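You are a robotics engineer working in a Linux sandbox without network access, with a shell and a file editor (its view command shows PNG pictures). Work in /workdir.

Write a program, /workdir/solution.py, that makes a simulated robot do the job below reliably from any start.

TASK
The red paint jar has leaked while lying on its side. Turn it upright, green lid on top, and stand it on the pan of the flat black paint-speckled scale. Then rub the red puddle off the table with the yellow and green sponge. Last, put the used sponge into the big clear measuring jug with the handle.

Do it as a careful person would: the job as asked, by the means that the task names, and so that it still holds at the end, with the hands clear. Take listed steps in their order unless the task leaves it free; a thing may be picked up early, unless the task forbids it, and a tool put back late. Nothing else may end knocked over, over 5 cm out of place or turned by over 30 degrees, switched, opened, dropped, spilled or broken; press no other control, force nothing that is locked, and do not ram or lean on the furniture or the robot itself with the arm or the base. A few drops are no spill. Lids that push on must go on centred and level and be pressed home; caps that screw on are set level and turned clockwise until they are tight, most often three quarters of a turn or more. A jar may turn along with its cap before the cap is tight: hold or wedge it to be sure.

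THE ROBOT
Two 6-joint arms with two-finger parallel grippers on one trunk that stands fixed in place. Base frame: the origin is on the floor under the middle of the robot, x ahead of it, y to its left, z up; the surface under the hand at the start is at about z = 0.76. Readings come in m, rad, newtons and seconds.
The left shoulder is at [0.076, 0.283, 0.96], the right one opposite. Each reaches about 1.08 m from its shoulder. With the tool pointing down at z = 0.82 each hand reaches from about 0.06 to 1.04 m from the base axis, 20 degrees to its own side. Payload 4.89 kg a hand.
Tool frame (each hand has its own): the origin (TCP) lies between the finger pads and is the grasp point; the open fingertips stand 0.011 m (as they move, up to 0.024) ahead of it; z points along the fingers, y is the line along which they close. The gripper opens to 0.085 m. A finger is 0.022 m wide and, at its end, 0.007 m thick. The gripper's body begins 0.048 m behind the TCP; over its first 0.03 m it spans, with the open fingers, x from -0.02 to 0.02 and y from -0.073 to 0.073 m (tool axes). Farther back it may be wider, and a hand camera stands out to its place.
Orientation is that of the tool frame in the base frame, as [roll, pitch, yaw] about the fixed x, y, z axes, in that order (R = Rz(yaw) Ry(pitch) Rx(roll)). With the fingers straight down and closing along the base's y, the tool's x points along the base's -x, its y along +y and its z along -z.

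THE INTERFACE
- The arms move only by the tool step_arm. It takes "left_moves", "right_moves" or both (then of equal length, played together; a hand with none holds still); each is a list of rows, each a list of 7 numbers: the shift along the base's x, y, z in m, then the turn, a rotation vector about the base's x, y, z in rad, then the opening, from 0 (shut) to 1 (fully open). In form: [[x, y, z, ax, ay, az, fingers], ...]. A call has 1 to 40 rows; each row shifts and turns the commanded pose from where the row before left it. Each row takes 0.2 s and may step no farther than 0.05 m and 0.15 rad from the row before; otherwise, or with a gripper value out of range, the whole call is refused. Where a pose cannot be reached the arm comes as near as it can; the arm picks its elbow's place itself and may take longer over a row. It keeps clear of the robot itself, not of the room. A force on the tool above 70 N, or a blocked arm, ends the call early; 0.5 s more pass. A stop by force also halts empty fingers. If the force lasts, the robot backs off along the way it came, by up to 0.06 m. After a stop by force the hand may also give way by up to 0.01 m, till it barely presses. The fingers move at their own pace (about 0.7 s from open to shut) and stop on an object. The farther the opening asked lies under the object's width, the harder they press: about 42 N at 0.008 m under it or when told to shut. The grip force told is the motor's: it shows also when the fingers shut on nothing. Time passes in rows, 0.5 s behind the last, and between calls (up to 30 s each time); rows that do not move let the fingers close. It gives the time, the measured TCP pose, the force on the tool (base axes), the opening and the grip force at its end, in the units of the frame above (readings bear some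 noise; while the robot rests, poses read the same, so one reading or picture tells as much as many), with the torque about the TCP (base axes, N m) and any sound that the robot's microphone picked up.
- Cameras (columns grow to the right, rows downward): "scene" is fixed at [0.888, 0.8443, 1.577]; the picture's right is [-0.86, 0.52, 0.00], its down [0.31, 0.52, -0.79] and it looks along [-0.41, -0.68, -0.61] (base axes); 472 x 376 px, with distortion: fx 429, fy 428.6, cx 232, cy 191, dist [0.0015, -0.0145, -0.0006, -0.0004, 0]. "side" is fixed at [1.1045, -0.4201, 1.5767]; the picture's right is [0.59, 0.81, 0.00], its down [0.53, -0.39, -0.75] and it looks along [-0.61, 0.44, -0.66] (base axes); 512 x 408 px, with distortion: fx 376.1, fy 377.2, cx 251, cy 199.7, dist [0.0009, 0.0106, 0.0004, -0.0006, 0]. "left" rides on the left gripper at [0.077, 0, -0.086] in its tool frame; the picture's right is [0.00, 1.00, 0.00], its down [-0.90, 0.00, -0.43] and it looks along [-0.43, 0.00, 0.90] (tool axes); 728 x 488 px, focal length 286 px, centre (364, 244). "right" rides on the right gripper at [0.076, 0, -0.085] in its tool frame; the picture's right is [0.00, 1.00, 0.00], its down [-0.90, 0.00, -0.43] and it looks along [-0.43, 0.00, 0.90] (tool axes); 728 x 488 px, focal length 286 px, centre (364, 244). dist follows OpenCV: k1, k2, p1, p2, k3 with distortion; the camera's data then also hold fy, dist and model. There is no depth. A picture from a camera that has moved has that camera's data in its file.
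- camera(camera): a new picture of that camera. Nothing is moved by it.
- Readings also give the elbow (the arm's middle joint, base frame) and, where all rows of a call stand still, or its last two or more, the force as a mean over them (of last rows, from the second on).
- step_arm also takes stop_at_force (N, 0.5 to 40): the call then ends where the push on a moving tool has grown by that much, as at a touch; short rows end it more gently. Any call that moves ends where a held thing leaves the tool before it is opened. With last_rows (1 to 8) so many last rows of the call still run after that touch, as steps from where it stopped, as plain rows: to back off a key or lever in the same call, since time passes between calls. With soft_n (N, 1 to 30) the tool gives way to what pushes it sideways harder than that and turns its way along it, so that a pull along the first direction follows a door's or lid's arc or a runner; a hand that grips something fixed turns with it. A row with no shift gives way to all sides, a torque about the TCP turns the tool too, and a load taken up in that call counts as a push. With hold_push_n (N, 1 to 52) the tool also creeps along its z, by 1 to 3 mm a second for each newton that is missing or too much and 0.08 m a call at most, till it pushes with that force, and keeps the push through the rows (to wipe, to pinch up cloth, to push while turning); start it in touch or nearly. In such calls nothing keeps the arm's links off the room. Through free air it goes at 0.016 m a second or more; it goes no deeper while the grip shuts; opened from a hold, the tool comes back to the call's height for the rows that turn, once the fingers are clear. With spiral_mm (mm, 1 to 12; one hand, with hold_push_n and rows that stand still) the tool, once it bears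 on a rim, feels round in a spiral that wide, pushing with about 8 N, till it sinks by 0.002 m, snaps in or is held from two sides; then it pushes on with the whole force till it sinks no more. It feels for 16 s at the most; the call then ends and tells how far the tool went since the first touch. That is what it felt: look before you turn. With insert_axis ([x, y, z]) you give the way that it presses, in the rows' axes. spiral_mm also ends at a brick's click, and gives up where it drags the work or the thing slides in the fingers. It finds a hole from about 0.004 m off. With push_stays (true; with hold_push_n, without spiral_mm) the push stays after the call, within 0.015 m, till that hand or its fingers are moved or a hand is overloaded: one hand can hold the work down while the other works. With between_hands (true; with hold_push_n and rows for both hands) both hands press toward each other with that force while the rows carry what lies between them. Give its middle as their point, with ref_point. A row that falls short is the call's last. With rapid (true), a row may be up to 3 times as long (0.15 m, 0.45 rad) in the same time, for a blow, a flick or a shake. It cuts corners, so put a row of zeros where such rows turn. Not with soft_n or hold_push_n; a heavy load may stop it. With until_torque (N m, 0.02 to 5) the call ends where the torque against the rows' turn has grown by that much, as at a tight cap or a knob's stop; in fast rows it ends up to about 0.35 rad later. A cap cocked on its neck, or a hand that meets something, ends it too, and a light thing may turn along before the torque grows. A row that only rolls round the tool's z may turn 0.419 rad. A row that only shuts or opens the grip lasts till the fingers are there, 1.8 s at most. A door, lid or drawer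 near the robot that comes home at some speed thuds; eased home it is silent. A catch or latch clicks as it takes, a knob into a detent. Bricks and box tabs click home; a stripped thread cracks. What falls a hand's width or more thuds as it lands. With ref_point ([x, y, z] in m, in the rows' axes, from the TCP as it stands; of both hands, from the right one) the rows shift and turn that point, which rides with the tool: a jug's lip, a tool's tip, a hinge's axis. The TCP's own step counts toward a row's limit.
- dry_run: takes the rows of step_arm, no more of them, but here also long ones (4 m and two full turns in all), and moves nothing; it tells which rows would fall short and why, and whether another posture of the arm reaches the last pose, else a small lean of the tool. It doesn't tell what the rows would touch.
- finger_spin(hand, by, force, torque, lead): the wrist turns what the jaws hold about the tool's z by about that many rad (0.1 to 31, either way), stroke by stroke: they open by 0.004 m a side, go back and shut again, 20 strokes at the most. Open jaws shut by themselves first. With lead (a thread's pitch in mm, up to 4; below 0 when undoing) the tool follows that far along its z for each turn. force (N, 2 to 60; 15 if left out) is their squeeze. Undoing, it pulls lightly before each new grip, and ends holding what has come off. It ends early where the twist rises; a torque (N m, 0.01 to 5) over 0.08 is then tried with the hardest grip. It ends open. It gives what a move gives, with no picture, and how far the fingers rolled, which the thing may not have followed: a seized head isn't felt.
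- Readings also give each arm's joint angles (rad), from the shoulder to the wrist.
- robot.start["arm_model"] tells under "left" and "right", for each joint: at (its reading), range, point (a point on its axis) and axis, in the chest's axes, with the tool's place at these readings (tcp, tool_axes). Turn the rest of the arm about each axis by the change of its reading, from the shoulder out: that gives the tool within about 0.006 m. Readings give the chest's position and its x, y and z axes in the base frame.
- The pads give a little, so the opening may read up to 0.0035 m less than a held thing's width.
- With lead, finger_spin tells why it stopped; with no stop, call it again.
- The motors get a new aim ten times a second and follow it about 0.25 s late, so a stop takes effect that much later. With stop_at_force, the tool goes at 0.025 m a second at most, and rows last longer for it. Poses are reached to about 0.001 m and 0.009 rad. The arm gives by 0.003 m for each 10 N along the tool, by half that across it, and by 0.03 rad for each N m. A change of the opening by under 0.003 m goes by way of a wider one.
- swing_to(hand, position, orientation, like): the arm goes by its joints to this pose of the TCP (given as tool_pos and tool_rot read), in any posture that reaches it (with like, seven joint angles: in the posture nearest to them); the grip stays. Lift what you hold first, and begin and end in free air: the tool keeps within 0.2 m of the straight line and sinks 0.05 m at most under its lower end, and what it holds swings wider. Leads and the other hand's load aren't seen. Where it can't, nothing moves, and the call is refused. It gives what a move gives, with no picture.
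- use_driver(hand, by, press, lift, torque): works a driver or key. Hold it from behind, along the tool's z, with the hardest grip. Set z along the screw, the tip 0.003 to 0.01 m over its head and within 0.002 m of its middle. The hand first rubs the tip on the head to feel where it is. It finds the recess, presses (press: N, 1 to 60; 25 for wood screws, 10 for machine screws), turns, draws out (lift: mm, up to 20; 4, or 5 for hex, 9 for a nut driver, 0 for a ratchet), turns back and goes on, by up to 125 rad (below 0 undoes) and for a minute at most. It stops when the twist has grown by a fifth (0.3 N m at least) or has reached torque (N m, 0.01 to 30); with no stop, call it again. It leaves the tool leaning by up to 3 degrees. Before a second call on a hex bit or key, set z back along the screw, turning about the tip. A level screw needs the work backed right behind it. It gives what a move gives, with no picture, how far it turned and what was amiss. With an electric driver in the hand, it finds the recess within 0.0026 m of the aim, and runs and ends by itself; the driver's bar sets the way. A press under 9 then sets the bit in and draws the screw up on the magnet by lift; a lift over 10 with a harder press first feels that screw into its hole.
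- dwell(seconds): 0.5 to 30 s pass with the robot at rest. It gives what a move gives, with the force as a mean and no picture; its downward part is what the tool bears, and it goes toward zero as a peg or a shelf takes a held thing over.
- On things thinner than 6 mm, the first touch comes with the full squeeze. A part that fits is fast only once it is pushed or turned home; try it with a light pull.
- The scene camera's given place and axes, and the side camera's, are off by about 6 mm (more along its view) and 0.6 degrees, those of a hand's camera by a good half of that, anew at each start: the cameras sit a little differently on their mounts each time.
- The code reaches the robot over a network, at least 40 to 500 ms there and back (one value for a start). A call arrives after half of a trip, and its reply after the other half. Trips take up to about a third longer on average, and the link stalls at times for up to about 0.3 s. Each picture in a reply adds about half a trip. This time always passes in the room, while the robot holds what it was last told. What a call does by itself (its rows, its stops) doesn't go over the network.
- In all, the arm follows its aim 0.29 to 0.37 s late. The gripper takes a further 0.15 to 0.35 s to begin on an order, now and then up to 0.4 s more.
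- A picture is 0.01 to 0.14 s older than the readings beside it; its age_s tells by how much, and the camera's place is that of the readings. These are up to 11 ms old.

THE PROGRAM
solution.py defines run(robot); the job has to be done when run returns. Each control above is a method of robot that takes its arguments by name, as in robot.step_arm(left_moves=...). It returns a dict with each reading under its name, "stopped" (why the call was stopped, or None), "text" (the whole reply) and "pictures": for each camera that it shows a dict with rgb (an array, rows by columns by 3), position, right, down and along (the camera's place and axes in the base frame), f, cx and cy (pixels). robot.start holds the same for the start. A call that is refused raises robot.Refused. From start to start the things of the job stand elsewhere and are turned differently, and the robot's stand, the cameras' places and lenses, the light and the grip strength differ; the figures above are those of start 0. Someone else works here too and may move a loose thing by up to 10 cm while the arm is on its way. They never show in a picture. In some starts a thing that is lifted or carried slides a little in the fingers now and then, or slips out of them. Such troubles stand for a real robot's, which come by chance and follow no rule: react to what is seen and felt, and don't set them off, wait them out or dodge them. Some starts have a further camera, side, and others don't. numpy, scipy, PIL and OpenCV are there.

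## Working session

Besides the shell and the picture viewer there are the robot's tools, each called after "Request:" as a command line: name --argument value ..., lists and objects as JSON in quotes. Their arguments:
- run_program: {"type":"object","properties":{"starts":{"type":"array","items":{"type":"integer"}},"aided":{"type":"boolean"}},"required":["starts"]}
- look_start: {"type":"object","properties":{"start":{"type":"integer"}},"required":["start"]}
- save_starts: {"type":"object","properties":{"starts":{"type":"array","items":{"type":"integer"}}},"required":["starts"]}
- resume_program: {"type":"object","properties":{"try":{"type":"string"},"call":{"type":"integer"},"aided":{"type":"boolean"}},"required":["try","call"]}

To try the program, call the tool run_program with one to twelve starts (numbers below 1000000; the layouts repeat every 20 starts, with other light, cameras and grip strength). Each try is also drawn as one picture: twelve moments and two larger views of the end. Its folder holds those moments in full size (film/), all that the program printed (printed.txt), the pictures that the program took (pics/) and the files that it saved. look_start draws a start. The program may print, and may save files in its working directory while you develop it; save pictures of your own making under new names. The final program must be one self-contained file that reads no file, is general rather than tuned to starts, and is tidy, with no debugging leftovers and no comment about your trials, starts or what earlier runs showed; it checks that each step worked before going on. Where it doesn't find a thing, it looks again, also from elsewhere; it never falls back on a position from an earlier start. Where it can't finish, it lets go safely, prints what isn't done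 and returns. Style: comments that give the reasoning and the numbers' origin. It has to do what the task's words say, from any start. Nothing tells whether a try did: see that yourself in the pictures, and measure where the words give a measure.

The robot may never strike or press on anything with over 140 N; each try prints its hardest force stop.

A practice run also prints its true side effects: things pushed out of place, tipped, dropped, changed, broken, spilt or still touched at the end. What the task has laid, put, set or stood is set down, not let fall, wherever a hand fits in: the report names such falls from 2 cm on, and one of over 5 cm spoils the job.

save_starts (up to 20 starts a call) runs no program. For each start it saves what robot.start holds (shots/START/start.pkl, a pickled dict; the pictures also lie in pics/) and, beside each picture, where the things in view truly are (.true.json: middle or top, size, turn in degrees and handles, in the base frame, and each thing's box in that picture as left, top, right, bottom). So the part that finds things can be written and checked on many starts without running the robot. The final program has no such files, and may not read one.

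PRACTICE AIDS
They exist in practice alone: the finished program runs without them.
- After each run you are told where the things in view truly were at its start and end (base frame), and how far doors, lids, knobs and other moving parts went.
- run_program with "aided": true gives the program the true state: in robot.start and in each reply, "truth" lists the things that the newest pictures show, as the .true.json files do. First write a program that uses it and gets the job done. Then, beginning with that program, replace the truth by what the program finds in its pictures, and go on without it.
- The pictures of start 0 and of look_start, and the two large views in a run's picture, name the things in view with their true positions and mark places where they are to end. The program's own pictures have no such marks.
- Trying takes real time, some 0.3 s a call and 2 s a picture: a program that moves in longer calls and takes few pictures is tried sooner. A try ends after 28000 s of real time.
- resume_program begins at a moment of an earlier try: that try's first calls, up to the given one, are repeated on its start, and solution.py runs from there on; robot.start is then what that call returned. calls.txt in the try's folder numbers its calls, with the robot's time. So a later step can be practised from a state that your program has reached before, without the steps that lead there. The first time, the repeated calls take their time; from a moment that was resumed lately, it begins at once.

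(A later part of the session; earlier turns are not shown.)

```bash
        hand.move(shifted(hand.pose, 0.03 * Z + 0.004 * crowded), 0.01)
        self.seen["jar"] = jar._replace(place=jar.place - 0.04 * crowded)
        return self.seen["jar"]

    def carry_pose(self, place, axes):
        """The tool pose that holds the jar over this place with 0.04 of air under it.

        That clears the scale and the lying sponge, and is little to fall.
        """
        hand = self.right
        points = carry(chain(Pose(np.zeros(3), axes), hand.hold), np.vstack([JAR.lower, JAR.upper]))
        return Pose(at_height(place - axes @ hand.hold.place, TABLE + 0.04 - points[:, 2].min()), axes)

    def lift_jar(self):
        hand = self.right
        hand.move(shifted(hand.pose, 0.02 * Z), 0.007)
        if hand.force[2] > -2.5:  # it weighs 5 N
            raise Setback("the hand doesn't bear the jar's weight")

    def right_the_jar(self):
        """The arm can't point back at the robot, so half way up the hand swings round to point left."""
        hand, jar = self.right, self.seen["jar"]
        self.lift_jar()
        hand.move(self.carry_pose((jar.place + self.stage) / 2, tilted(heading(-jar.axes[:, 2]), 0)), 0.015)
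        hand.move(self.carry_pose(self.stage, tilted(-70, 0)), 0.015)
        hand.move(self.carry_pose(self.stage, tilted(-70, -45)), 0.015)

    def turn_lying_jar(self, jar):
        """Lay a jar whose lid points away from the robot down again with its lid to the robot."""
        hand, yaw = self.right, heading(-jar.axes[:, 2])
        start = wrap(yaw, 180) if abs(yaw) > 110 else yaw
        hand.travel(Pose(jar.place + 0.085 * Z, tilted(start, 0)))
        jar = self.confirm("jar", JAR, hand.look())
        hand.move(Pose(jar.place + 0.055 * Z, hand.pose.axes), 0.015, within=0.0015)
        if hand.feel_to(Pose(jar.place + 0.004 * Z, hand.pose.axes), 5) > 0.01:
            raise Setback("the hand met something on its way down to the jar")
        hand.take(JAR, jar, 0)
        self.lift_jar()
        swing = yaw - np.sign(yaw) * (40 if abs(yaw) > 110 else 0)  # the wrist has no full half turn to spare
        hand.move(self.carry_pose(jar.place, hand.pose.axes), 0.015)
        hand.move(self.carry_pose(self.stage + 0.04 * X, hand.pose.axes), 0.015)
        for part in (0.5, 1):
            hand.move(self.carry_pose(self.stage + 0.04 * X, tilted(start - part * swing, 0)))
        self.put_jar_down(TABLE)

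    def take_by_lid(self, jar):
        hand = self.right
        top = jar.place + 0.066 * Z
        over = hand.travel(*(Pose(top + 0.06 * Z, tilted(yaw, 0)) for yaw in (0, 45, -45)))
        jar = self.confirm("jar", JAR, hand.look())
        grasp = Pose(at_height(jar.place, top[2] - 0.008), over.axes)  # the fingertips end at the lid's lower edge
        hand.move(shifted(grasp, 0.03 * Z), 0.015, within=0.002)
        if hand.feel_to(grasp, 5) > 0.005:
            raise Setback("the hand met something on its way down to the lid")
        hand.take(JAR, jar, 0)
        self.lift_jar()

    def put_on_pan(self):
        hand, axes = self.right, self.right.pose.axes
        hand.track_load()
        hand.move(self.carry_pose(chain(hand.pose, hand.hold).place, axes), 0.01)
        for _ in range(3):
            pan = self.pan()
            hand.move(self.carry_pose(pan, axes), 0.02)
            views = [hand.hide_in(self.left.look(), body=True), hand.hide_in(hand.look())]
            if not self.find("scale", views, pan, 0.15):
                hand.move(self.carry_pose(self.stage, axes), 0.02)
                self.locate("scale", self.left)
                self.watch_pan()
            elif level_distance(self.pan(), pan) < 0.015:
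                return self.put_jar_down(PAN_TOP)
        raise Setback("the scale doesn't stay in one place")

    def put_jar_down(self, level):
        hand = self.right
        hand.set_down(level)
        self.seen["jar"] = Sighting(*chain(hand.pose, hand.hold), "set down", 0)
        hand.release()
        hand.back_off(0.12)

    # ---- the sponge

    def free_spot(self):
        """Bare table between the puddle and the scale, where the sponge can be handed over or laid down."""
        puddle = self.seen["puddle"].place
        return np.array([puddle[0], min(puddle[1] + 0.11, self.pan()[1] - 0.26), TABLE])

    def sponge_yaws(self, hand, sponge, closing):
        """The hand's two turns that close along this direction; first the one whose camera has room."""
        def room(yaw):
            camera = sponge.place + 0.09 * tilted(yaw, 0)[:, 0]
            gaps = [level_distance(camera, self.seen[name].place) - JUG_RADIUS
                    for name in ("jar", "jug") if name in self.seen]
            return min(gaps + [0.04]) - 1e-5 * abs(yaw)

        yaw = wrap(heading(closing) - 90)
        return sorted((yaw, wrap(yaw + 180)), key=room, reverse=True)

    def take_sponge(self, hand, sponge):
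        """From above: lying, across its width and with the fingertips well off the table; on end, by its top."""
        on_end = sponge.stance == "on its end"
        closing = 2 if on_end else 1
        top = sponge.place[2] + SPONGE.stances[sponge.stance][1]
        self.make_way(hand, sponge.place)
        over = hand.travel(*(Pose(at_height(sponge.place, top + 0.045), tilted(yaw, 0))
                             for yaw in self.sponge_yaws(hand, sponge, sponge.axes[:, closing])))
        sponge = self.confirm("sponge", SPONGE, hand.look())
        askew = wrap(heading(sponge.axes[:, closing]) - heading(over.axes[:, 1]), 180)
        grasp = Pose(at_height(sponge.place, top - 0.002), turn("z", askew) @ over.axes)
        hand.move(shifted(grasp, 0.025 * Z), 0.015)
        if hand.feel_to(grasp, 4) > 0.005:
            raise Setback("the hand met something on its way down to the sponge")
        hand.take(SPONGE, sponge, SPONGE_BY_THICKNESS if on_end else SPONGE_BY_WIDTH)
        hand.move(shifted(hand.pose, 0.03 * Z), 0.01)

    def carry_sponge(self, hand, goal):
        """Low over the table, unless the scale with the jar or the jug is near the way."""
        way = np.linspace(hand.pose.place, goal.place, 10)
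        if min(level_distance(p, self.seen[name].place) for p in way for name in ("scale", "jug") if name in self.seen) < 0.16:
            hand.travel(goal)
        else:
            if abs(heading(-hand.pose.axes[:, 0]) - heading(-goal.axes[:, 0])) > 150:
                hand.move(Pose(way[5], DOWN), 0.02)
            hand.move(goal, 0.02)

    def lay_sponge(self, hand):
        spot = self.free_spot()
        self.make_way(hand, spot)
        self.carry_sponge(hand, Pose(spot + (hand.hold.place[2] + 0.07) * Z, DOWN))
        hand.set_down(TABLE)
        self.seen["sponge"] = Sighting(*chain(hand.pose, hand.hold), "set down", 0)
        hand.release()
        hand.back_off(0.06)

    def tip_over(self, hand, sponge):
        """Lay a standing sponge onto its foam side by a push against the top of its green side."""
        green = sponge.axes[:, 2]
        top = at_height(sponge.place, sponge.place[2] + SPONGE.stances[sponge.stance][1])
        self.make_way(hand, sponge.place)
        hand.rise(hand.clear_height())
        hand.grip(0.1)
        start = hand.travel(*(Pose(top + 0.045 * green + 0.03 * Z, tilted(yaw, 0))
                              for yaw in self.sponge_yaws(hand, sponge, green)))
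        if hand.feel_to(shifted(start, -0.022 * Z), 4) < 0.005:
            hand.feel_to(shifted(hand.pose, -0.07 * green), 6)
        hand.rise(hand.clear_height())
        hand.grip(1)

    def fetch_sponge(self, sponge):
        """Work toward having the sponge in the right hand, lying flat; True once it is."""
        above = Pose(sponge.place + 0.1 * Z, DOWN)
        hand = self.right if sponge.place[1] < 0.2 and self.right.reaches(*self.right.route(above)) else self.left
        if sponge.stance in ("on its side", "on its end"):
            self.tip_over(hand, sponge)
            return False
        self.take_sponge(hand, sponge)
        if hand is self.left:
            self.lay_sponge(hand)
        return hand is self.right

    # ---- the puddle

    def wipe_puddle(self):
        """One round of work on the puddle; True once the table is seen to be clean."""
        hand = self.right
        if self.dirty is None:
            self.dirty = self.locate("puddle", hand)
        if not hand.load and not self.fetch_sponge(self.locate("sponge")):
            return False
        self.rub(self.dirty)
        puddle = self.seen["puddle"]
        hand.move(Pose(puddle.place + [0.11, 0, 0.12], DOWN), 0.02)  # the held sponge hides what lies under the hand
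        traces = find_traces(hand.hide_in(hand.look()), puddle)
        if traces:
            self.dirty = traces
        return not traces

    def rub(self, patch):
        """Blot the middle, then rub across it, slowly at first: a fast sponge only pushes the paint along."""
        hand = self.right
        self.carry_sponge(hand, Pose(patch.place + 0.06 * Z, DOWN))
        hand.track_load()
        hand.move(Pose(patch.place - DOWN @ hand.hold.place * X + 0.055 * Z, DOWN))
        hand.set_down(TABLE)
        # The sponge's length lies along x; what of the patch it doesn't span is rubbed in side lanes.
        lane, sweep = max(patch.half[0] - SPONGE_HALF[0], 0) + 0.014, max(patch.half[1], 0.025)
        rows, here = [np.zeros(6)] * 20, np.zeros(3)
        for lane_x, pace in ((0, 0.005), (0, 0.01), (-lane, 0.01), (lane, 0.01), (-lane, 0.01), (lane, 0.01), (0, 0.01)):
            for corner in (np.array([lane_x, sweep, 0]), np.array([lane_x, -sweep, 0])):
                count = int(np.linalg.norm(corner - here) / pace) + 1
                rows += [np.r_[corner - here, 0, 0, 0] / count] * count
                here = corner
        rows += [np.r_[-here, 0, 0, 0] / 6] * 6
        while rows:
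            stopped = hand.play(rows[:40], hold_push_n=7)
            rows = rows[40:]
            if stopped or hand.pose.place[2] < TABLE + 0.024:  # the fingertips would scrape the table
                raise Setback("the sponge has shifted in the fingers")
        hand.move(shifted(hand.pose, 0.03 * Z), 0.01)

    # ---- the jug

    def stow_sponge(self):
        """One round of work on putting the sponge away; True once it is seen in the jug."""
        if not self.right.load and not self.left.load:
            if self.sponge_in_jug():
                return True
            sponge = self.locate("sponge")
            if sponge.stance == "on its end":
                self.take_sponge(self.left, sponge)
            elif not self.fetch_sponge(sponge):
                return False
        if self.right.load:
            self.hand_over()
        self.lower_into_jug()
        return False

    def hand_over(self):
        """The right hand offers the sponge at 45 degrees, and the left takes its upper end across its thickness.

        Only the left arm reaches the jug, and only hanging from its end does the sponge reach the jug's floor.
        """
        giver, taker = self.right, self.left
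        self.carry_sponge(giver, Pose(self.free_spot() + 0.07 * Z, DOWN))
        giver.track_load()
        giver.move(Pose(self.free_spot() + 0.095 * Z, turn("x", 45) @ tilted(90, 0)), 0.02)
        sponge, axes = chain(giver.pose, giver.hold), turn("x", -45) @ DOWN
        grasp = aimed(sponge.place, SPONGE_HALF[0] + 0.001, axes)  # the shut fingertips reach 0.022 onto it
        taker.grip(0.75)
        taker.travel(shifted(grasp, -0.16 * axes[:, 2]))
        taker.move(shifted(grasp, -0.04 * axes[:, 2]), 0.02, within=0.002)
        giver.rest()
        if taker.feel_to(grasp, 4) > 0.008:
            raise Setback("the left hand met something on its way to the sponge")
        taker.take(SPONGE, sponge, SPONGE_BY_THICKNESS)
        giver.release(0.9)
        giver.back_off(0.10)
        hold = find_held(SPONGE, [giver.look()], taker.pose, taker.hold, may_turn=True)
        taker.hold = hold or taker.hold
        giver.grip(1)

    def lower_into_jug(self):
        hand = self.left
        hand.move(Pose(at_height(hand.pose.place, hand.clear_height()), DOWN), 0.02)
        for _ in range(3):
            jug = self.locate("jug", hand)
            over = Pose(at_height(jug.place, JUG_RIM + 0.115), DOWN)
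            hand.move(over, 0.02, within=0.0015)
            view = hand.look()
            hand.hold = find_held(SPONGE, [view], hand.pose, hand.hold) or hand.hold
            check = find_jug([hand.hide_in(view)], jug.place, 0.004)
            if not check or check.quality < 0.25:
                continue
            # Deeper than 0.032 under the rim, the fingers' links could not open.
            if hand.feel_to(Pose(at_height(jug.place, JUG_RIM - 0.032), DOWN), 2.5, pace=0.005) < 0.03:
                return self.leave_in_jug(over)
            hand.move(over, 0.015)
        raise Setback("the sponge doesn't go into the jug")

    def leave_in_jug(self, over):
        """Open only as far as the jug has room, and see that the sponge stays behind."""
        hand, low = self.left, self.left.pose
        held = hand.hold
        self.seen["sponge"] = Sighting(*chain(low, held), "set down", 0)
        hand.release(0.43)
        hand.move(shifted(low, 0.02 * Z), 0.004)
        hand.grip(0.55)
        hand.move(over, 0.015)
        hand.grip(1)

    def sponge_in_jug(self):
        jug = self.locate("jug", self.left)
        self.left.travel(Pose(at_height(jug.place, JUG_RIM + 0.115) + 0.06 * X, DOWN))
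        return sponge_shows(self.left.look(), at_height(jug.place, TABLE + 0.06), 0.045) > 8e-4

    # ---- the whole

    def let_go(self):
        """Set down what the hands still hold, open them, and get them clear."""
        for hand in (self.left, self.right):
            hand.rest()
            if hand.load is JAR:
                self.put_jar_down(TABLE)
            elif hand.load is SPONGE:
                self.lay_sponge(hand)
            else:
                hand.release(max(hand.opening, min(hand.width / FULL_OPENING + 0.15, 1)))
                hand.back_off(0.04)
                hand.rise(hand.clear_height())
                hand.grip(1)

    def persist(self, work, rounds):
        for _ in range(rounds):
            try:
                if work():
                    return
            except Setback as setback:
                print(f"Trying again: {setback}.")
                self.recover()
        raise GiveUp("too many tries failed")

    def recover(self):
        for _ in range(3):
            try:
                return self.let_go()
            except Setback as setback:
                print(f"While letting go: {setback}.")


def run(robot):
    job = Job(robot)
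    steps = [("stand the jar on the scale", job.stand_jar), ("rub the puddle off", job.wipe_puddle),
             ("put the sponge into the jug", job.stow_sponge)]
    try:
        job.survey(job.left, ["jug"])
        job.survey(job.right, ["jar", "scale", "puddle", "sponge"])
        while steps:
            job.persist(steps[0][1], 10)
            steps.pop(0)
        job.park(job.left)
        job.park(job.right)
        print("Done: the jar stands on the scale, the puddle is gone and the sponge is in the jug.")
    except (GiveUp, Setback, robot.Refused) as reason:
        job.recover()
        print(f"Not done: {', '.join(name for name, _ in steps)} ({reason}).")
E
python - <<'E'
s=open('/workdir/dev/p2_move.py').read()
s=s.replace('''class GiveUp(Exception):''','''class OutOfReach(Setback):
    """The arm can't get there; nothing was moved."""


class GiveUp(Exception):''').replace('''raise Setback(f"the {self.side} arm can't reach there")''','''raise OutOfReach(f"the {self.side} arm can't reach there")''')
open('/workdir/dev/p2_move.py','w').write(s)
s=open('/workdir/dev/p1_see.py').read()
s=s.replace("    def shifted(p):\n        return Pose(before.place","    def moved(p):\n        return Pose(before.place").replace("match.improve(shifted,","match.improve(moved,").replace("shifted(best)","moved(best)")
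open('/workdir/dev/p1_see.py','w').write(s)
E
cat > dev/hook.py <<'E'


# ======== development harness (not part of the final program)
import pickle as _pk, time as _time, traceback as _tb
np.set_printoptions(precision=3, suppress=True, linewidth=200)
_log = open("trace.txt", "w"); _S = {"n": 0, "t": 0, "truth": {}, "calls": 0}
def _p(*a): print("%3d %5.1f" % (_S["calls"], _S["t"]), *a, file=_log, flush=True)
_NAMES = {"jar": "red paint jar", "sponge": "sponge", "scale": "paint scale", "jug": "measuring jug"}
class _Robot:
    def __init__(s, r): s.r = r; s.start = r.start; s.Refused = r.Refused
    def dry_run(s, **k):
        r = s.r.dry_run(**k); _S["calls"] += 1
        bad = {a: b for a, b in r.items() if "short" in a}
        if bad: _p("   dry", str(bad)[:200])
        return r
    def step_arm(s, **k):
        r = s.r.step_arm(**k); _S["t"] = r["t"]; _S["calls"] += 1; h = "left" if "left_moves" in k else "right"
        snd = {a: b for a, b in r.items() if "sound" in a or "heard" in a}
        _p("   ", h[0], len(k[h + "_moves"]), np.array(r[h + "_tool_pos"]), "F", np.round(r.get(h + "_mean force", r[h + "_ft_force"]), 1), "w", r[h + "_gripper_width"], r[h + "_gripper_force"],
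           {a: b for a, b in k.items() if "moves" not in a} or "", (r["stopped"] or "")[:90], snd or "")
        return r
    def camera(s, camera):
        r = s.r.camera(camera=camera); _S["calls"] += 1; _S["reply"] = r
        for t in r.get("truth") or []:
            if t["name"] in _NAMES.values():
                o = _S["truth"].get(t["name"])
                if not o or np.linalg.norm(np.subtract(o["centre"], t["centre"])) > 0.003: _p("TRUTH", t["name"], t["centre"], t.get("yaw"), t.get("tilt"))
                _S["truth"][t["name"]] = t
        return r
_look = Hand.look
def _look2(self):
    v = _look(self); _S["n"] += 1; r = _S["reply"]; name = "v%03d%s" % (_S["n"], self.side[0])
    _pk.dump(dict(picture=r["pictures"][self.side], tool=tuple(self.pose), width=self.width, mount=self.mount, truth=r.get("truth")), open(name + ".pkl", "wb"))
    _p("  look", name); return v
Hand.look = _look2
def _trace(owner, name, show=True):
    f = getattr(owner, name) if owner else globals()[name]
    def g(*a, **k):
        if not show: _p(">", name)
        r = f(*a, **k)
        if show:
            if isinstance(r, Sighting): txt = "%s %s x%.0f z%.0f q%.2f" % (r.stance, r.place, heading(r.axes[:, 0]), heading(-r.axes[:, 2]), r.quality)
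            else: txt = r
            _p("=", name, *[x for x in a if isinstance(x, str)], txt)
        return r
    setattr(owner, name, g) if owner else globals().__setitem__(name, g)
for _n in ("find", "confirm"): _trace(Job, _n)
for _n in ("find_mount", "find_held", "crowded_side", "find_traces", "sponge_shows", "find_jug"): _trace(None, _n)
for _n in [n for n in vars(Job) if n[0] != "_" and n not in ("find", "confirm", "other", "pan", "carry_pose", "free_spot", "sponge_yaws", "make_way", "look_down")]: _trace(Job, _n, False)
_init = Setback.__init__
def _sb(self, *a): _p("SETBACK", *a); _init(self, *a)
Setback.__init__ = _sb
_run = run
def run(robot):
    try: _run(_Robot(robot))
    except Exception: _p(_tb.format_exc()); raise
E
cat > dev/mk.sh <<'E'
#!/bin/bash
# mk.sh [dev] [extra files]: build solution.py
cd /workdir
if [ "$1" = dev ]; then shift; cat dev/p1_see.py dev/p2_move.py dev/hook.py "$@" > solution.py; else cat dev/p1_see.py dev/p2_move.py > solution.py; fi
python -m py_compile solution.py && wc -l solution.py; rm -rf __pycache__
E
bash dev/mk.sh dev; python - <<'E'
exec(open('/workdir/dev/ld.py').read())
for d in DIRS[:4]:
    T=load(d,'r0').truth;T.update(load(d,'l0').truth);R=[load(d,n) for n in('r0','r1','r2','r3')];near=np.array([.66,-.1,.76])
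    j=find_solid(JAR,R,near,.36);s=find_solid(SPONGE,R,near,.36)
    print(j.stance,(j.place-T['red paint jar']['centre'])*1000,round(j.quality,2),s.stance,(s.place-T['sponge']['centre'])*1000,round(s.quality,2),crowded_side(load(d,'j1'),j),find_puddle(R,near,.36))
pud=Patch(np.array([.601,-.268,.76]),np.array([.041,.05]),0)
for n in range(6):
    v=load('runs/009_start1','w%d'%n);v.remount(M['runs/007_start1','right']);t=find_traces(v,pud);print(n,t and (t.place*1000,t.half*1000,t.area*1e4))
E
```

```text
1231 solution.py
lying [-3.1 -1.4  0.5] 0.6 flat [-0.9  0.7  0. ] 0.76 [ 0.  1. -0.] Patch(place=array([ 0.6, -0.3,  0.8]), half=array([0., 0.]), area=np.float64(0.006088))
lying [-4.5 -0.7  0.5] 0.47 flat [ 0.4 -1.1  0. ] 0.77 [ 0.  1. -0.] Patch(place=array([ 0.6, -0.3,  0.8]), half=array([0. , 0.1]), area=np.float64(0.006196))
lying [-2.7 -1.4  0.5] 0.52 flat [0.6 0.  0. ] 0.8 [ 0.  1. -0.] Patch(place=array([ 0.6, -0.3,  0.8]), half=array([0. , 0.1]), area=np.float64(0.006012))
lying [-2.4 -1.2  0.5] 0.56 flat [ 2.7 -0.1  0. ] 0.71 [ 0.  1. -0.] Patch(place=array([ 0.6, -0.3,  0.8]), half=array([0., 0.]), area=np.float64(0.006235999999999999))
0 (array([ 599.5, -268. ,  760. ]), array([35.5, 48. ]), np.float64(44.13999999999999))
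1 (array([ 599.5, -262. ,  760. ]), array([27.5, 52. ]), np.float64(19.24))
2 (array([ 602.5, -261. ,  760. ]), array([12.5, 52. ]), np.float64(4.95))
3 (array([ 611. , -269.5,  760. ]), array([4. , 4.5]), np.float64(0.67))
4 (array([ 611. , -269.5,  760. ]), array([4. , 4.5]), np.float64(0.69))
5 (array([ 611.5, -269.5,  760. ]), array([3.5, 4.5]), np.float64(0.68))
```

```bash
cd /workdir && ls dev runs && cat dev/mk.sh && cat dev/p1_see.py
```

```text
dev:
aided.py
base.py
cal.py
calall.py
collect.py
hook.py
hsvs.py
jm.py
k1.py
kin.py
ld.py
m0.png
m1.png
m2.png
m3.png
m4.png
m5.png
m6.png
mk.sh
mont.py
mounts.pkl
p1_see.py
p2_move.py
pr.sh
see0.py
summ.py
t_all.py
t_held.py
t_jug.py
t_v.py
tile.py
v.png
v2.png
v3.png
w1.py
w2.py

runs:
002_start0
003_start0
004_start0
005_start0
007_start1
007_start2
007_start3
008_start2
009_start1
010_start1
011_start10
011_start11
011_start4
011_start5
011_start6
011_start7
011_start8
011_start9
#!/bin/bash
# mk.sh [dev] [extra files]: build solution.py
cd /workdir
if [ "$1" = dev ]; then shift; cat dev/p1_see.py dev/p2_move.py dev/hook.py "$@" > solution.py; else cat dev/p1_see.py dev/p2_move.py > solution.py; fi
python -m py_compile solution.py && wc -l solution.py; rm -rf __pycache__
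"""Stand the red paint jar on the scale, rub its puddle off the table, put the sponge in the jug.

Lengths are in metres and in the base frame, unless a comment names another frame.
"""
import itertools
from collections import namedtuple

import cv2
import numpy as np
from scipy.optimize import least_squares, minimize
from scipy.spatial.transform import Rotation

X, Y, Z = np.eye(3)
DOWN = np.diag([-1.0, 1.0, -1.0])  # fingers straight down, closing along y, camera on the near side
TABLE = 0.76                       # height of the work surface
FULL_OPENING = 0.085

# Measures of the things of the job.
JAR_HALF_WIDTH, JAR_HALF_LENGTH = 0.0365, 0.063
SPONGE_HALF = np.array([0.045, 0.030, 0.016])
SCALE_HALF = np.array([0.110, 0.085])
PAN_TOP = TABLE + 0.018
PAN_SHIFT = 0.018                  # the pan's middle lies this far from the scale's, away from the display
JUG_RADIUS, JUG_RIM = 0.060, TABLE + 0.145


def turn(axis, degrees):
    return Rotation.from_euler(axis, degrees, degrees=True).as_matrix()


def heading(vector):
    return np.degrees(np.arctan2(vector[1], vector[0]))


def wrap(degrees, period=360):
    return (degrees + period / 2) % period - period / 2


def at_height(point, z):
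    return np.array([point[0], point[1], z])


def level_distance(a, b):
    return np.hypot(a[0] - b[0], a[1] - b[1])


def box(xs, ys, zs):
    return np.array(list(itertools.product(xs, ys, zs)), float)


Pose = namedtuple("Pose", "place axes")


def carry(pose, points):
    """Points given in a pose's own frame, in the base frame."""
    return np.asarray(points) @ pose.axes.T + pose.place


def chain(outer, inner):
    return Pose(carry(outer, inner.place), outer.axes @ inner.axes)


def inverse(pose):
    return Pose(-pose.place @ pose.axes, pose.axes.T)


# ---------------------------------------------------------------- pictures

class View:
    """A picture of a hand camera, with the geometry that links pixels and places."""

    def __init__(self, picture, tool, width, mount):
        self.rgb = np.ascontiguousarray(picture["rgb"])
        self.focal = picture["f"]
        self.centre = np.array([picture["cx"], picture["cy"]])
        axes = np.array([picture["right"], picture["down"], picture["along"]], float).T
        self.told = Pose(np.array(picture["position"], float), Rotation.from_matrix(axes).as_matrix())
        self.tool = tool
        self.remount(mount)
        self.r, self.g, self.b = cv2.split(self.rgb.astype(np.float32))
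        self.hue, self.sat, self.val = cv2.split(cv2.cvtColor(self.rgb.astype(np.float32), cv2.COLOR_RGB2HSV))
        self.clear = np.ones(self.rgb.shape[:2], np.uint8)
        for side in (-1, 1):  # the hand's own pads and links show nothing of the room
            inner = side * width / 2
            self.hide(carry(tool, box((-0.013, 0.013), (inner, inner + side * 0.015), (-0.03, 0.026 - 0.15 * width))))
            self.hide(carry(tool, np.vstack([box((-0.02, 0.02), (inner + side * 0.004, inner + side * 0.03), (-0.025,)),
                                             box((-0.02, 0.02), (side * 0.015, side * 0.08), (-0.07,))])))
        self.hide(carry(tool, box((-0.02, 0.022), (-0.04, 0.04), (-0.048,))))

    def remount(self, mount):
        """Apply the camera's mounting error: a shift and a rotation vector in its own axes."""
        self.place = carry(self.told, mount[:3])
        self.axes = self.told.axes @ Rotation.from_rotvec(mount[3:]).as_matrix()

    def project(self, points):
        local = (np.asarray(points) - self.place) @ self.axes
        return self.centre + self.focal * local[..., :2] / np.maximum(local[..., 2:], 0.01)

    def rays(self, pixels):
        flat = (np.asarray(pixels, float) - self.centre) / self.focal
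        rays = np.concatenate([flat, np.ones_like(flat[..., :1])], -1) @ self.axes.T
        return rays / np.linalg.norm(rays, axis=-1, keepdims=True)

    def on_level(self, pixels, z):
        rays = self.rays(pixels)
        return self.place + rays * (z - self.place[2]) / np.minimum(rays[..., 2:], -1e-3)

    def outline(self, points):
        """The convex outline of these points, in sixteenths of a pixel."""
        return cv2.convexHull(np.round(self.project(points) * 16).astype(np.int32))

    def hide(self, points):
        cv2.fillConvexPoly(self.clear, self.outline(points), 0, shift=4)

    def hues(self, low, high):
        return (self.hue - low) % 360 <= high - low


class Plan:
    """A square grid on a level plane, onto which pictures are laid as seen from straight above."""

    def __init__(self, middle, z, half, cell):
        self.z, self.cell = z, cell
        self.corner = np.asarray(middle[:2]) - half
        steps = np.arange(round(2 * half / cell) + 1)
        self.points = self.place(np.dstack(np.meshgrid(steps, steps)))

    def place(self, cells):
        xy = self.corner + np.asarray(cells, float) * self.cell
        return np.concatenate([xy, np.full_like(xy[..., :1], self.z)], -1)

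    def lay(self, view, image):
        return cv2.remap(image, view.project(self.points).astype(np.float32), None, cv2.INTER_LINEAR)

    def seen(self, view):
        return cv2.erode(self.lay(view, view.clear), np.ones((5, 5))) > 0

    def peak(self, image, radius):
        """The highest value within this radius of the grid's middle, and its place."""
        near = np.linalg.norm(self.points - self.points.mean((0, 1)), axis=2) <= radius
        _, value, _, cell = cv2.minMaxLoc(image, np.uint8(near))
        return value, self.place(cell)


def find_mount(views, middle):
    """The camera's mounting error, from views of the same things with the hand turned differently.

    Two rays to one feature must meet. Returns None if too few features agree to fix six numbers.
    """
    plan, sift, features = Plan(middle, PAN_TOP, 0.4, 0.001), cv2.SIFT_create(contrastThreshold=0.02), []
    for view in views:
        grey = np.uint8(16 * np.sqrt(plan.lay(view, view.g)))  # the root brings out the dark table
        keys, looks = sift.detectAndCompute(grey, cv2.erode(np.uint8(plan.seen(view)), np.ones((11, 11))))
        if len(keys) > 1:
            features.append((view, plan.place([key.pt for key in keys]), looks))
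    pairs = []
    for (a, places_a, looks_a), (b, places_b, looks_b) in itertools.combinations(features, 2):
        near = np.uint8(np.linalg.norm(places_a[:, None] - places_b, axis=2) < 0.05)
        best = [m[0] for m in cv2.BFMatcher().knnMatch(looks_a, looks_b, 2, mask=near)
                if len(m) == 2 and m[0].distance < 0.7 * m[1].distance]
        if best:
            pairs.append((a, a.project(places_a[[m.queryIdx for m in best]]),
                          b, b.project(places_b[[m.trainIdx for m in best]])))
    if not pairs:
        return None
    spread = np.array([0.003, 0.003, 0.008, 0.006, 0.006, 0.006])  # the mounts' stated tolerance

    def misses(error):
        for view in views:
            view.remount(error * spread)
        pixels = []
        for a, pixels_a, b, pixels_b in pairs:
            rays_b, base = b.rays(pixels_b), b.place - a.place
            across_a, across_b = np.cross(base, a.rays(pixels_a)), np.cross(base, rays_b)
            pixels.append(a.focal * (across_a * rays_b).sum(1) / np.sqrt((across_a ** 2 + across_b ** 2).sum(1)))
        return np.concatenate(pixels)

    error = np.zeros(6)
    for tolerance in (4, 2, 1, 0.5):  # pixels; tightened stepwise so that false matches drop out
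        error = least_squares(lambda e: np.r_[misses(e) / tolerance, e], error, loss="cauchy").x
    return error * spread if (abs(misses(error)) < 0.7).sum() > 100 else None


# ---------------------------------------------------------------- jar and sponge: solids of two colours

def ring(half_x, half_y, z, squareness):
    """A superellipse: 2 gives a circle, higher numbers a rectangle with ever sharper corners."""
    angle = np.linspace(0, 2 * np.pi, 32, endpoint=False)
    c, s = np.cos(angle), np.sin(angle)
    reach = (abs(c) ** squareness + abs(s) ** squareness) ** (-1 / squareness)
    return np.c_[half_x * reach * c, half_y * reach * s, np.full_like(c, z)]


def jar_votes(view):
    """Per pixel, how much it speaks for the jar's body, for its lid, and for the ring around them."""
    red = view.hues(-35, 16) & (view.sat > 0.6) & (view.val > 45)
    pink = view.hues(-20, 16) & (view.sat > 0.2) & (view.val > 150)
    green = view.hues(75, 172) & (view.sat > 0.25) & (view.val > 14)
    label = view.hues(16, 75) & (view.sat > 0.15) & (view.sat < 0.6)
    glare = (view.val > 190) & (view.sat < 0.3) & ~view.hues(180, 260)  # anything can look so in the sun
    body = np.select([red, pink, glare, (green | label) & (view.val > 50)], [1, 0.6, -0.1, 0.3], -0.8)
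    lid = np.select([red | pink, glare, green & (view.val < 130), label], [-1, -0.1, 0.8, 0.1], -0.6)
    return red, (body, lid, -1.0 * red)


def sponge_votes(view):
    """Per pixel, how much it speaks for the yellow foam, the green pad, and the ring around them.

    The pad is deep green in the shade and pale mint in the sun; the jars' lids are a greyer green,
    and the glow that the sunlit pad throws into its own shadow is a yellower one.
    """
    excess = view.g - np.maximum(view.r, view.b)
    green = (excess > 12) & (view.sat > 0.75 - view.val / 300) & (view.val > 28)
    green &= np.where(view.val > 110, view.hues(95, 160), view.hues(122, 160))
    greenish = view.hues(85, 165) & (excess > 6)
    yellow = view.hues(26, 75) & (view.sat > 0.4) & (view.val > np.where(view.hue > 38, 35, 100))
    glare = view.val > 225
    foam = np.select([green, yellow, glare], [-1, 1, -0.05], -0.6)
    pad = np.select([green, greenish, glare], [1, 0, -0.3], -0.8)
    return green | yellow, (foam, pad, -1.0 * (green | yellow))


# A solid's own z runs from its lower to its upper part. A stance is a way to rest on a level
# surface: the solid's axes, and the height of its middle over that surface.
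Solid = namedtuple("Solid", "lower upper halo votes stances")
Sighting = namedtuple("Sighting", "place axes stance quality")

JAR = Solid(
    lower=np.vstack([ring(r, r, z, n) for r, z, n in (
        (0.032, -0.063, 3.2), (0.0365, -0.055, 3.2), (0.0365, 0.030, 3.2), (0.033, 0.043, 2.6))]),
    upper=np.vstack([ring(0.034, 0.034, z, 2) for z in (0.045, 0.066)]),
    halo=np.vstack([ring(0.045, 0.045, z, 3.2) for z in (-0.070, 0.060)]),
    votes=jar_votes,
    stances={"lying": (turn("y", -90), JAR_HALF_WIDTH),  # unturned, the lid points to the robot
             "upright": (np.eye(3), JAR_HALF_LENGTH)})
SPONGE = Solid(
    lower=np.vstack([ring(*SPONGE_HALF[:2], z, 9) for z in (-0.016, 0.009)]),
    upper=np.vstack([ring(*SPONGE_HALF[:2], z, 9) for z in (0.009, 0.016)]),
    halo=np.vstack([ring(0.055, 0.040, z, 9) for z in (-0.022, 0.022)]),
    votes=sponge_votes,
    stances={"flat": (np.eye(3), SPONGE_HALF[2]),
             "flipped": (turn("x", 180), SPONGE_HALF[2]),
             "on its side": (turn("x", 90), SPONGE_HALF[1]),
             "on its end": (turn("z", 90) @ turn("y", 90), SPONGE_HALF[0])})


class Match:
    """Rates poses of a solid by drawing it over the pictures and adding up the pixels' votes."""

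    def __init__(self, solid, views):
        self.solid, self.views, self.seeds, self.votes = solid, views, [], []
        for view in views:
            seed, votes = solid.votes(view)
            self.seeds.append(np.uint8(seed) * view.clear)
            self.votes.append([np.float32(vote * view.clear) for vote in votes])

    def tally(self, pose):
        """The votes and the area of the solid in view, both in square metres at its distance."""
        lower, upper, halo = (carry(pose, part) for part in self.solid[:3])
        total = area = 0.0
        for view, votes in zip(self.views, self.votes):
            parts = [(0, lower), (1, upper)]
            if (view.place - upper[0]) @ pose.axes[:, 2] < 0:  # the nearer part is drawn last
                parts.reverse()
            outlines = [(i, view.outline(points)) for i, points in [(2, halo)] + parts]
            corners = np.vstack([outline[:, 0] for _, outline in outlines]) // 16
            left, top = np.maximum(corners.min(0), 0)
            right, bottom = np.minimum(corners.max(0) + 2, view.clear.shape[::-1])
            if left >= right or top >= bottom:
                continue
            drawing = np.full((bottom - top, right - left), 3, np.uint8)
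            for i, outline in outlines:
                cv2.fillConvexPoly(drawing, outline - np.int32([left, top]) * 16, i, shift=4)
            pixel = (np.linalg.norm(pose.place - view.place) / view.focal) ** 2
            total += pixel * sum(vote[top:bottom, left:right][drawing == i].sum() for i, vote in enumerate(votes))
            area += pixel * view.clear[top:bottom, left:right][drawing < 2].sum()
        return total, area

    def improve(self, pose_of, guess, steps, rounds):
        """Climb from the guess to the best numbers nearby; those with a step of 0 stay as they are."""
        moves = np.diag(steps)[np.nonzero(steps)]
        simplex = np.vstack([np.zeros(len(moves)), np.eye(len(moves))])
        result = minimize(lambda s: -self.tally(pose_of(guess + s @ moves))[0], simplex[0], method="Nelder-Mead",
                          options={"initial_simplex": simplex, "maxfev": rounds, "xatol": 0.02, "fatol": 1.0})
        return -result.fun, guess + result.x @ moves

    def quality(self, pose):
        """About 0.6 to 0.9 for the right thing; under 40 square cm in view count as missing votes."""
        total, area = self.tally(pose)
        return total / max(area, 0.004)

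    def patches(self):
        """Where the largest patches of the solid's colour lie."""
        found = []
        for view, seed in zip(self.views, self.seeds):
            _, _, stats, middles = cv2.connectedComponentsWithStats(cv2.morphologyEx(seed, cv2.MORPH_OPEN, np.ones((3, 3))))
            for pixels, middle in zip(stats[1:, cv2.CC_STAT_AREA], middles[1:]):
                place = view.on_level(middle, TABLE + 0.04)
                found.append((pixels * (np.linalg.norm(place - view.place) / view.focal) ** 2, place))
        return [place for area, place in sorted(found, key=lambda f: -f[0]) if area > 4e-4]


def find_solid(solid, views, near, radius):
    """The best resting pose of the solid within this radius, or None. Needs two views or more."""
    match, places = Match(solid, views), []
    for place in match.patches():
        if level_distance(place, near) < radius and all(level_distance(place, p) > 0.04 for p in places):
            places.append(place)

    def resting(stance):
        """Poses by x, y, yaw and the height of what it lies on."""
        axes, height = solid.stances[stance]
        return lambda p: Pose(at_height(p, TABLE + np.clip(p[3], 0, 0.05) + height), turn("z", p[2]) @ axes)

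    trials = [(0, np.array([*place[:2], yaw, 0.004]), stance)
              for place, stance, yaw in itertools.product(places[:6], solid.stances, range(0, 360, 60))]
    for steps, rounds, keep in (([0.015, 0.015, 20, 0], 30, 10), ([0.005, 0.005, 8, 0.008], 120, 3),
                                ([0.002, 0.002, 3, 0.004], 120, 1)):
        trials = [(*match.improve(resting(stance), guess, steps, rounds), stance) for _, guess, stance in trials]
        trials = sorted(trials, key=lambda t: -t[0])[:keep]
    if not trials:
        return None
    _, best, stance = trials[0]
    for level in (0, PAN_TOP - TABLE):  # these two heights are known better than they can be seen
        if abs(best[3] - level) < 0.006 or best[3] < 0:
            best[3] = level
    return refit(match, Sighting(*resting(stance)(best), stance, 0))


def refit(match, before):
    """The solid in the same stance and at the same height as before, and near it; else None."""
    def moved(p):
        return Pose(before.place + [p[0], p[1], 0], turn("z", p[2]) @ before.axes)

    best = np.zeros(3)
    for steps in ([0.006, 0.006, 8], [-0.002, -0.002, -3]):
        _, best = match.improve(moved, best, steps, 120)
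    quality = match.quality(moved(best))
    return Sighting(*moved(best), before.stance, quality) if quality > 0.3 else None


def find_held(solid, views, tool, hold, may_turn=False):
    """How the solid sits in the tool's frame now, given how it sat before; None if it isn't there.

    Between flat pads it can only slide along the tool's x and z and turn about its y. The turn
    shows only to a camera that looks from the side.
    """
    def slid(p):
        spin = turn("y", p[2])
        return Pose(spin @ hold.place + [p[0], 0, p[1]], spin @ hold.axes)

    match, best = Match(solid, views), np.zeros(3)
    for size in (1, -0.5):
        steps = size * np.array([0.008, 0.008, 10 * may_turn])
        _, best = match.improve(lambda p: chain(tool, slid(p)), best, steps, 120)
    quality = match.quality(chain(tool, slid(best)))
    return Sighting(*slid(best), "held", quality) if quality > 0.2 else None


def crowded_side(view, jar):
    """The direction in which another jar or tube lies where a finger must go, or None."""
    plan = Plan(jar.place, jar.place[2] - 0.015, 0.1, 0.002)
    foreign = (view.hues(30, 70) | view.hues(195, 275)) & (view.sat > 0.72) & (view.val > 70)
    foreign = cv2.morphologyEx(plan.lay(view, np.uint8(foreign) * view.clear), cv2.MORPH_OPEN, disc(1)) > 0
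    offsets, across = plan.points - jar.place, np.cross(Z, jar.axes[:, 2])
    beside = foreign & (abs(offsets @ jar.axes[:, 2] - 0.01) < 0.035)
    # An open finger's back lies 0.056 from the middle; its link bulges out a little more.
    cells = {side: (beside & (abs(offsets @ across * side - 0.052) < 0.016)).sum() for side in (-1, 1)}
    side = max(cells, key=cells.get)
    return side * across if cells[side] * plan.cell ** 2 > 1.5e-4 else None


# ---------------------------------------------------------------- scale, puddle and jug

def blobs(mask):
    """Each pixel's blob, and the blobs' areas and longest sides in pixels."""
    _, labels, stats, _ = cv2.connectedComponentsWithStats(np.uint8(mask))
    return labels, stats[:, cv2.CC_STAT_AREA], stats[:, 2:4].max(1)


def disc(radius):
    return cv2.getStructuringElement(cv2.MORPH_ELLIPSE, (2 * radius + 1,) * 2)


def find_scale(views, near, radius):
    """The scale's pose, x pointing from its display over its pan, or None.

    Black on a dark table, it is told by its small bright specks; the grey display marks its front.
    """
    plan = Plan(near, PAN_TOP, radius + 0.15, 0.002)
    specks, display, count = (np.zeros(plan.points.shape[:2], np.float32) for _ in range(3))
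    for view in views:
        seen = plan.seen(view)
        value, sat = plan.lay(view, view.val), plan.lay(view, view.sat)
        ground = cv2.medianBlur(np.uint8(value), 15).astype(float)
        labels, _, longest = blobs((value > 1.3 * ground + 15) & (value * sat > 22) & (ground < 90))
        speck = (labels > 0) & (longest[labels] < 16)
        dense = cv2.morphologyEx(cv2.dilate(np.uint8(speck), disc(1)), cv2.MORPH_CLOSE, disc(15)) > 0
        specks += seen * np.select([dense, value > 150], [1, -0.2], -0.7)
        display += seen * ((value > 70) & (sat < 0.3))
        count += seen
    specks, display = specks / np.maximum(count, 1), display / np.maximum(count, 1)
    grid = Plan((0, 0), 0, 0.15, plan.cell).points
    best = (0, None)
    for yaw in range(0, 360, 3):
        x, y, _ = np.moveaxis(grid @ turn("z", yaw), 2, 0)
        top = (abs(x) < SCALE_HALF[0]) & (abs(y) < SCALE_HALF[1])
        window = (abs(x + 0.086) < 0.013) & (abs(y) < 0.035)
        frame = (abs(x + 0.086) < 0.023) & (abs(y) < 0.045)
        rating = (cv2.filter2D(specks, -1, np.float32(top & ~window), borderType=cv2.BORDER_CONSTANT)
                  + cv2.filter2D(display, -1, np.float32(4.0 * window - 2.0 * frame), borderType=cv2.BORDER_CONSTANT))
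        value, place = plan.peak(rating / top.sum(), radius)
        if value > best[0]:
            best = (value, Pose(place, turn("z", yaw)))
    return Sighting(*best[1], "flat", best[0]) if best[0] > 0.25 else None


Patch = namedtuple("Patch", "place half area")  # its middle, its half extents along x and y, its area


def patch_of(plan, cells):
    low, high = plan.points[cells].min(0), plan.points[cells].max(0)
    return Patch((low + high) / 2, (high - low)[:2] / 2, cells.sum() * plan.cell ** 2)


def painted(view, plan, tint):
    """The cells that show red paint: in the sun, by this many grey levels of tint over the bare table.

    Red lifts R over G and R + B over 2 G; a warm or cool light lifts only one of the two. In the
    shade only full red counts, since sunlit paint throws a red glow there.
    """
    r, g, b = (plan.lay(view, cv2.GaussianBlur(c, (0, 0), 1)) for c in (view.r, view.g, view.b))
    seen, red, blue = plan.seen(view), r - g, b - g
    lit = (r > 150) & (g > 100)
    bare = seen & lit & (abs(red) + abs(blue) < 60)
    cast = (np.median(red[bare]), np.median(blue[bare])) if bare.sum() > 100 else (0, 0)
    pink = lit & (red - cast[0] + np.minimum(blue - cast[1], 0) > tint) & (blue < 0.4 * red + 10)
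    return seen & (pink | ((r > 70) & (r > 2.5 * g) & (abs(blue) < 0.3 * red)))


def find_puddle(views, near, radius):
    """The largest flat red patch, or None. Tall red things part between the views and drop out."""
    plan = Plan(near, TABLE, radius, 0.002)
    count = sum(np.int32(plan.seen(view)) for view in views)
    red = sum(np.int32(painted(view, plan, 20)) for view in views)
    outlines, _ = cv2.findContours(cv2.morphologyEx(np.uint8(red > 0.7 * count), cv2.MORPH_CLOSE, disc(2)),
                                   cv2.RETR_EXTERNAL, cv2.CHAIN_APPROX_NONE)
    filled = cv2.drawContours(np.zeros_like(count, np.uint8), outlines, -1, 1, cv2.FILLED)  # its middle glares white
    labels, areas, _ = blobs(cv2.morphologyEx(filled, cv2.MORPH_OPEN, disc(2)))
    areas[0] = 0
    return patch_of(plan, labels == areas.argmax()) if areas.max() * plan.cell ** 2 > 8e-4 else None


def find_traces(view, wiped):
    """What paint still shows in and around the wiped patch, or None. Specks under 0.5 square cm don't count."""
    plan = Plan(wiped.place, TABLE, wiped.half.max() + 0.03, 0.001)
    within = (abs(plan.points - wiped.place)[..., :2] < wiped.half + 0.025).all(2)
    labels, areas, _ = blobs(cv2.morphologyEx(np.uint8(painted(view, plan, 9) & within), cv2.MORPH_OPEN, disc(1)))
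    traces = (labels > 0) & (areas[labels] * plan.cell ** 2 > 0.5e-4)
    return patch_of(plan, traces) if traces.any() else None


def find_jug(views, near, radius):
    """The middle of the jug's rim, or None: a circle of its size, at its height, milky grey inside."""
    plan = Plan(near, JUG_RIM, radius + 0.07, 0.001)
    x, y, _ = np.moveaxis(Plan((0, 0), 0, 0.066, plan.cell).points, 2, 0)
    reach = np.maximum(np.hypot(x, y), 1e-6)
    band, inside = np.exp(-((reach - JUG_RADIUS) / 0.0015) ** 2), reach < JUG_RADIUS - 0.005

    def gather(image, weights):
        return cv2.filter2D(np.float32(image), -1, np.float32(weights), borderType=cv2.BORDER_CONSTANT)

    rim = rim_seen = milky = inside_seen = 0
    for view in views:
        seen, value = plan.seen(view), plan.lay(view, view.val)
        light = np.log(value + 15)
        # Only sharp edges count, not a lamp's sheen; a faint one counts almost as much as a harsh one.
        slope_y, slope_x = np.gradient(cv2.GaussianBlur(light, (0, 0), 1) - cv2.GaussianBlur(light, (0, 0), 5))
        weight = seen / (np.hypot(slope_x, slope_y) + 0.015)
        rim = rim - gather(slope_x * weight, band * x / reach) - gather(slope_y * weight, band * y / reach)
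        milky = milky + gather(seen & (plan.lay(view, view.sat) < 0.4) & (value > 25) & (value < 170), inside)
        rim_seen, inside_seen = rim_seen + gather(seen, band), inside_seen + gather(seen, inside)
    enough = 0.5 * (len(views) + 0.5)  # a circle mostly out of view is not trusted
    rating = rim / np.maximum(rim_seen, enough * band.sum()) * milky / np.maximum(inside_seen, 1)
    value, place = plan.peak(rating, radius)
    return Sighting(place, np.eye(3), "upright", value) if value > 0.2 else None


def sponge_shows(view, place, radius):
    """The area, in square metres, of the sponge's colours around this place."""
    plan = Plan(place, place[2], radius, 0.002)
    within = np.linalg.norm(plan.points - place, axis=2) < radius
    return (plan.lay(view, np.uint8(sponge_votes(view)[0]) * view.clear) * within).sum() * plan.cell ** 2
```

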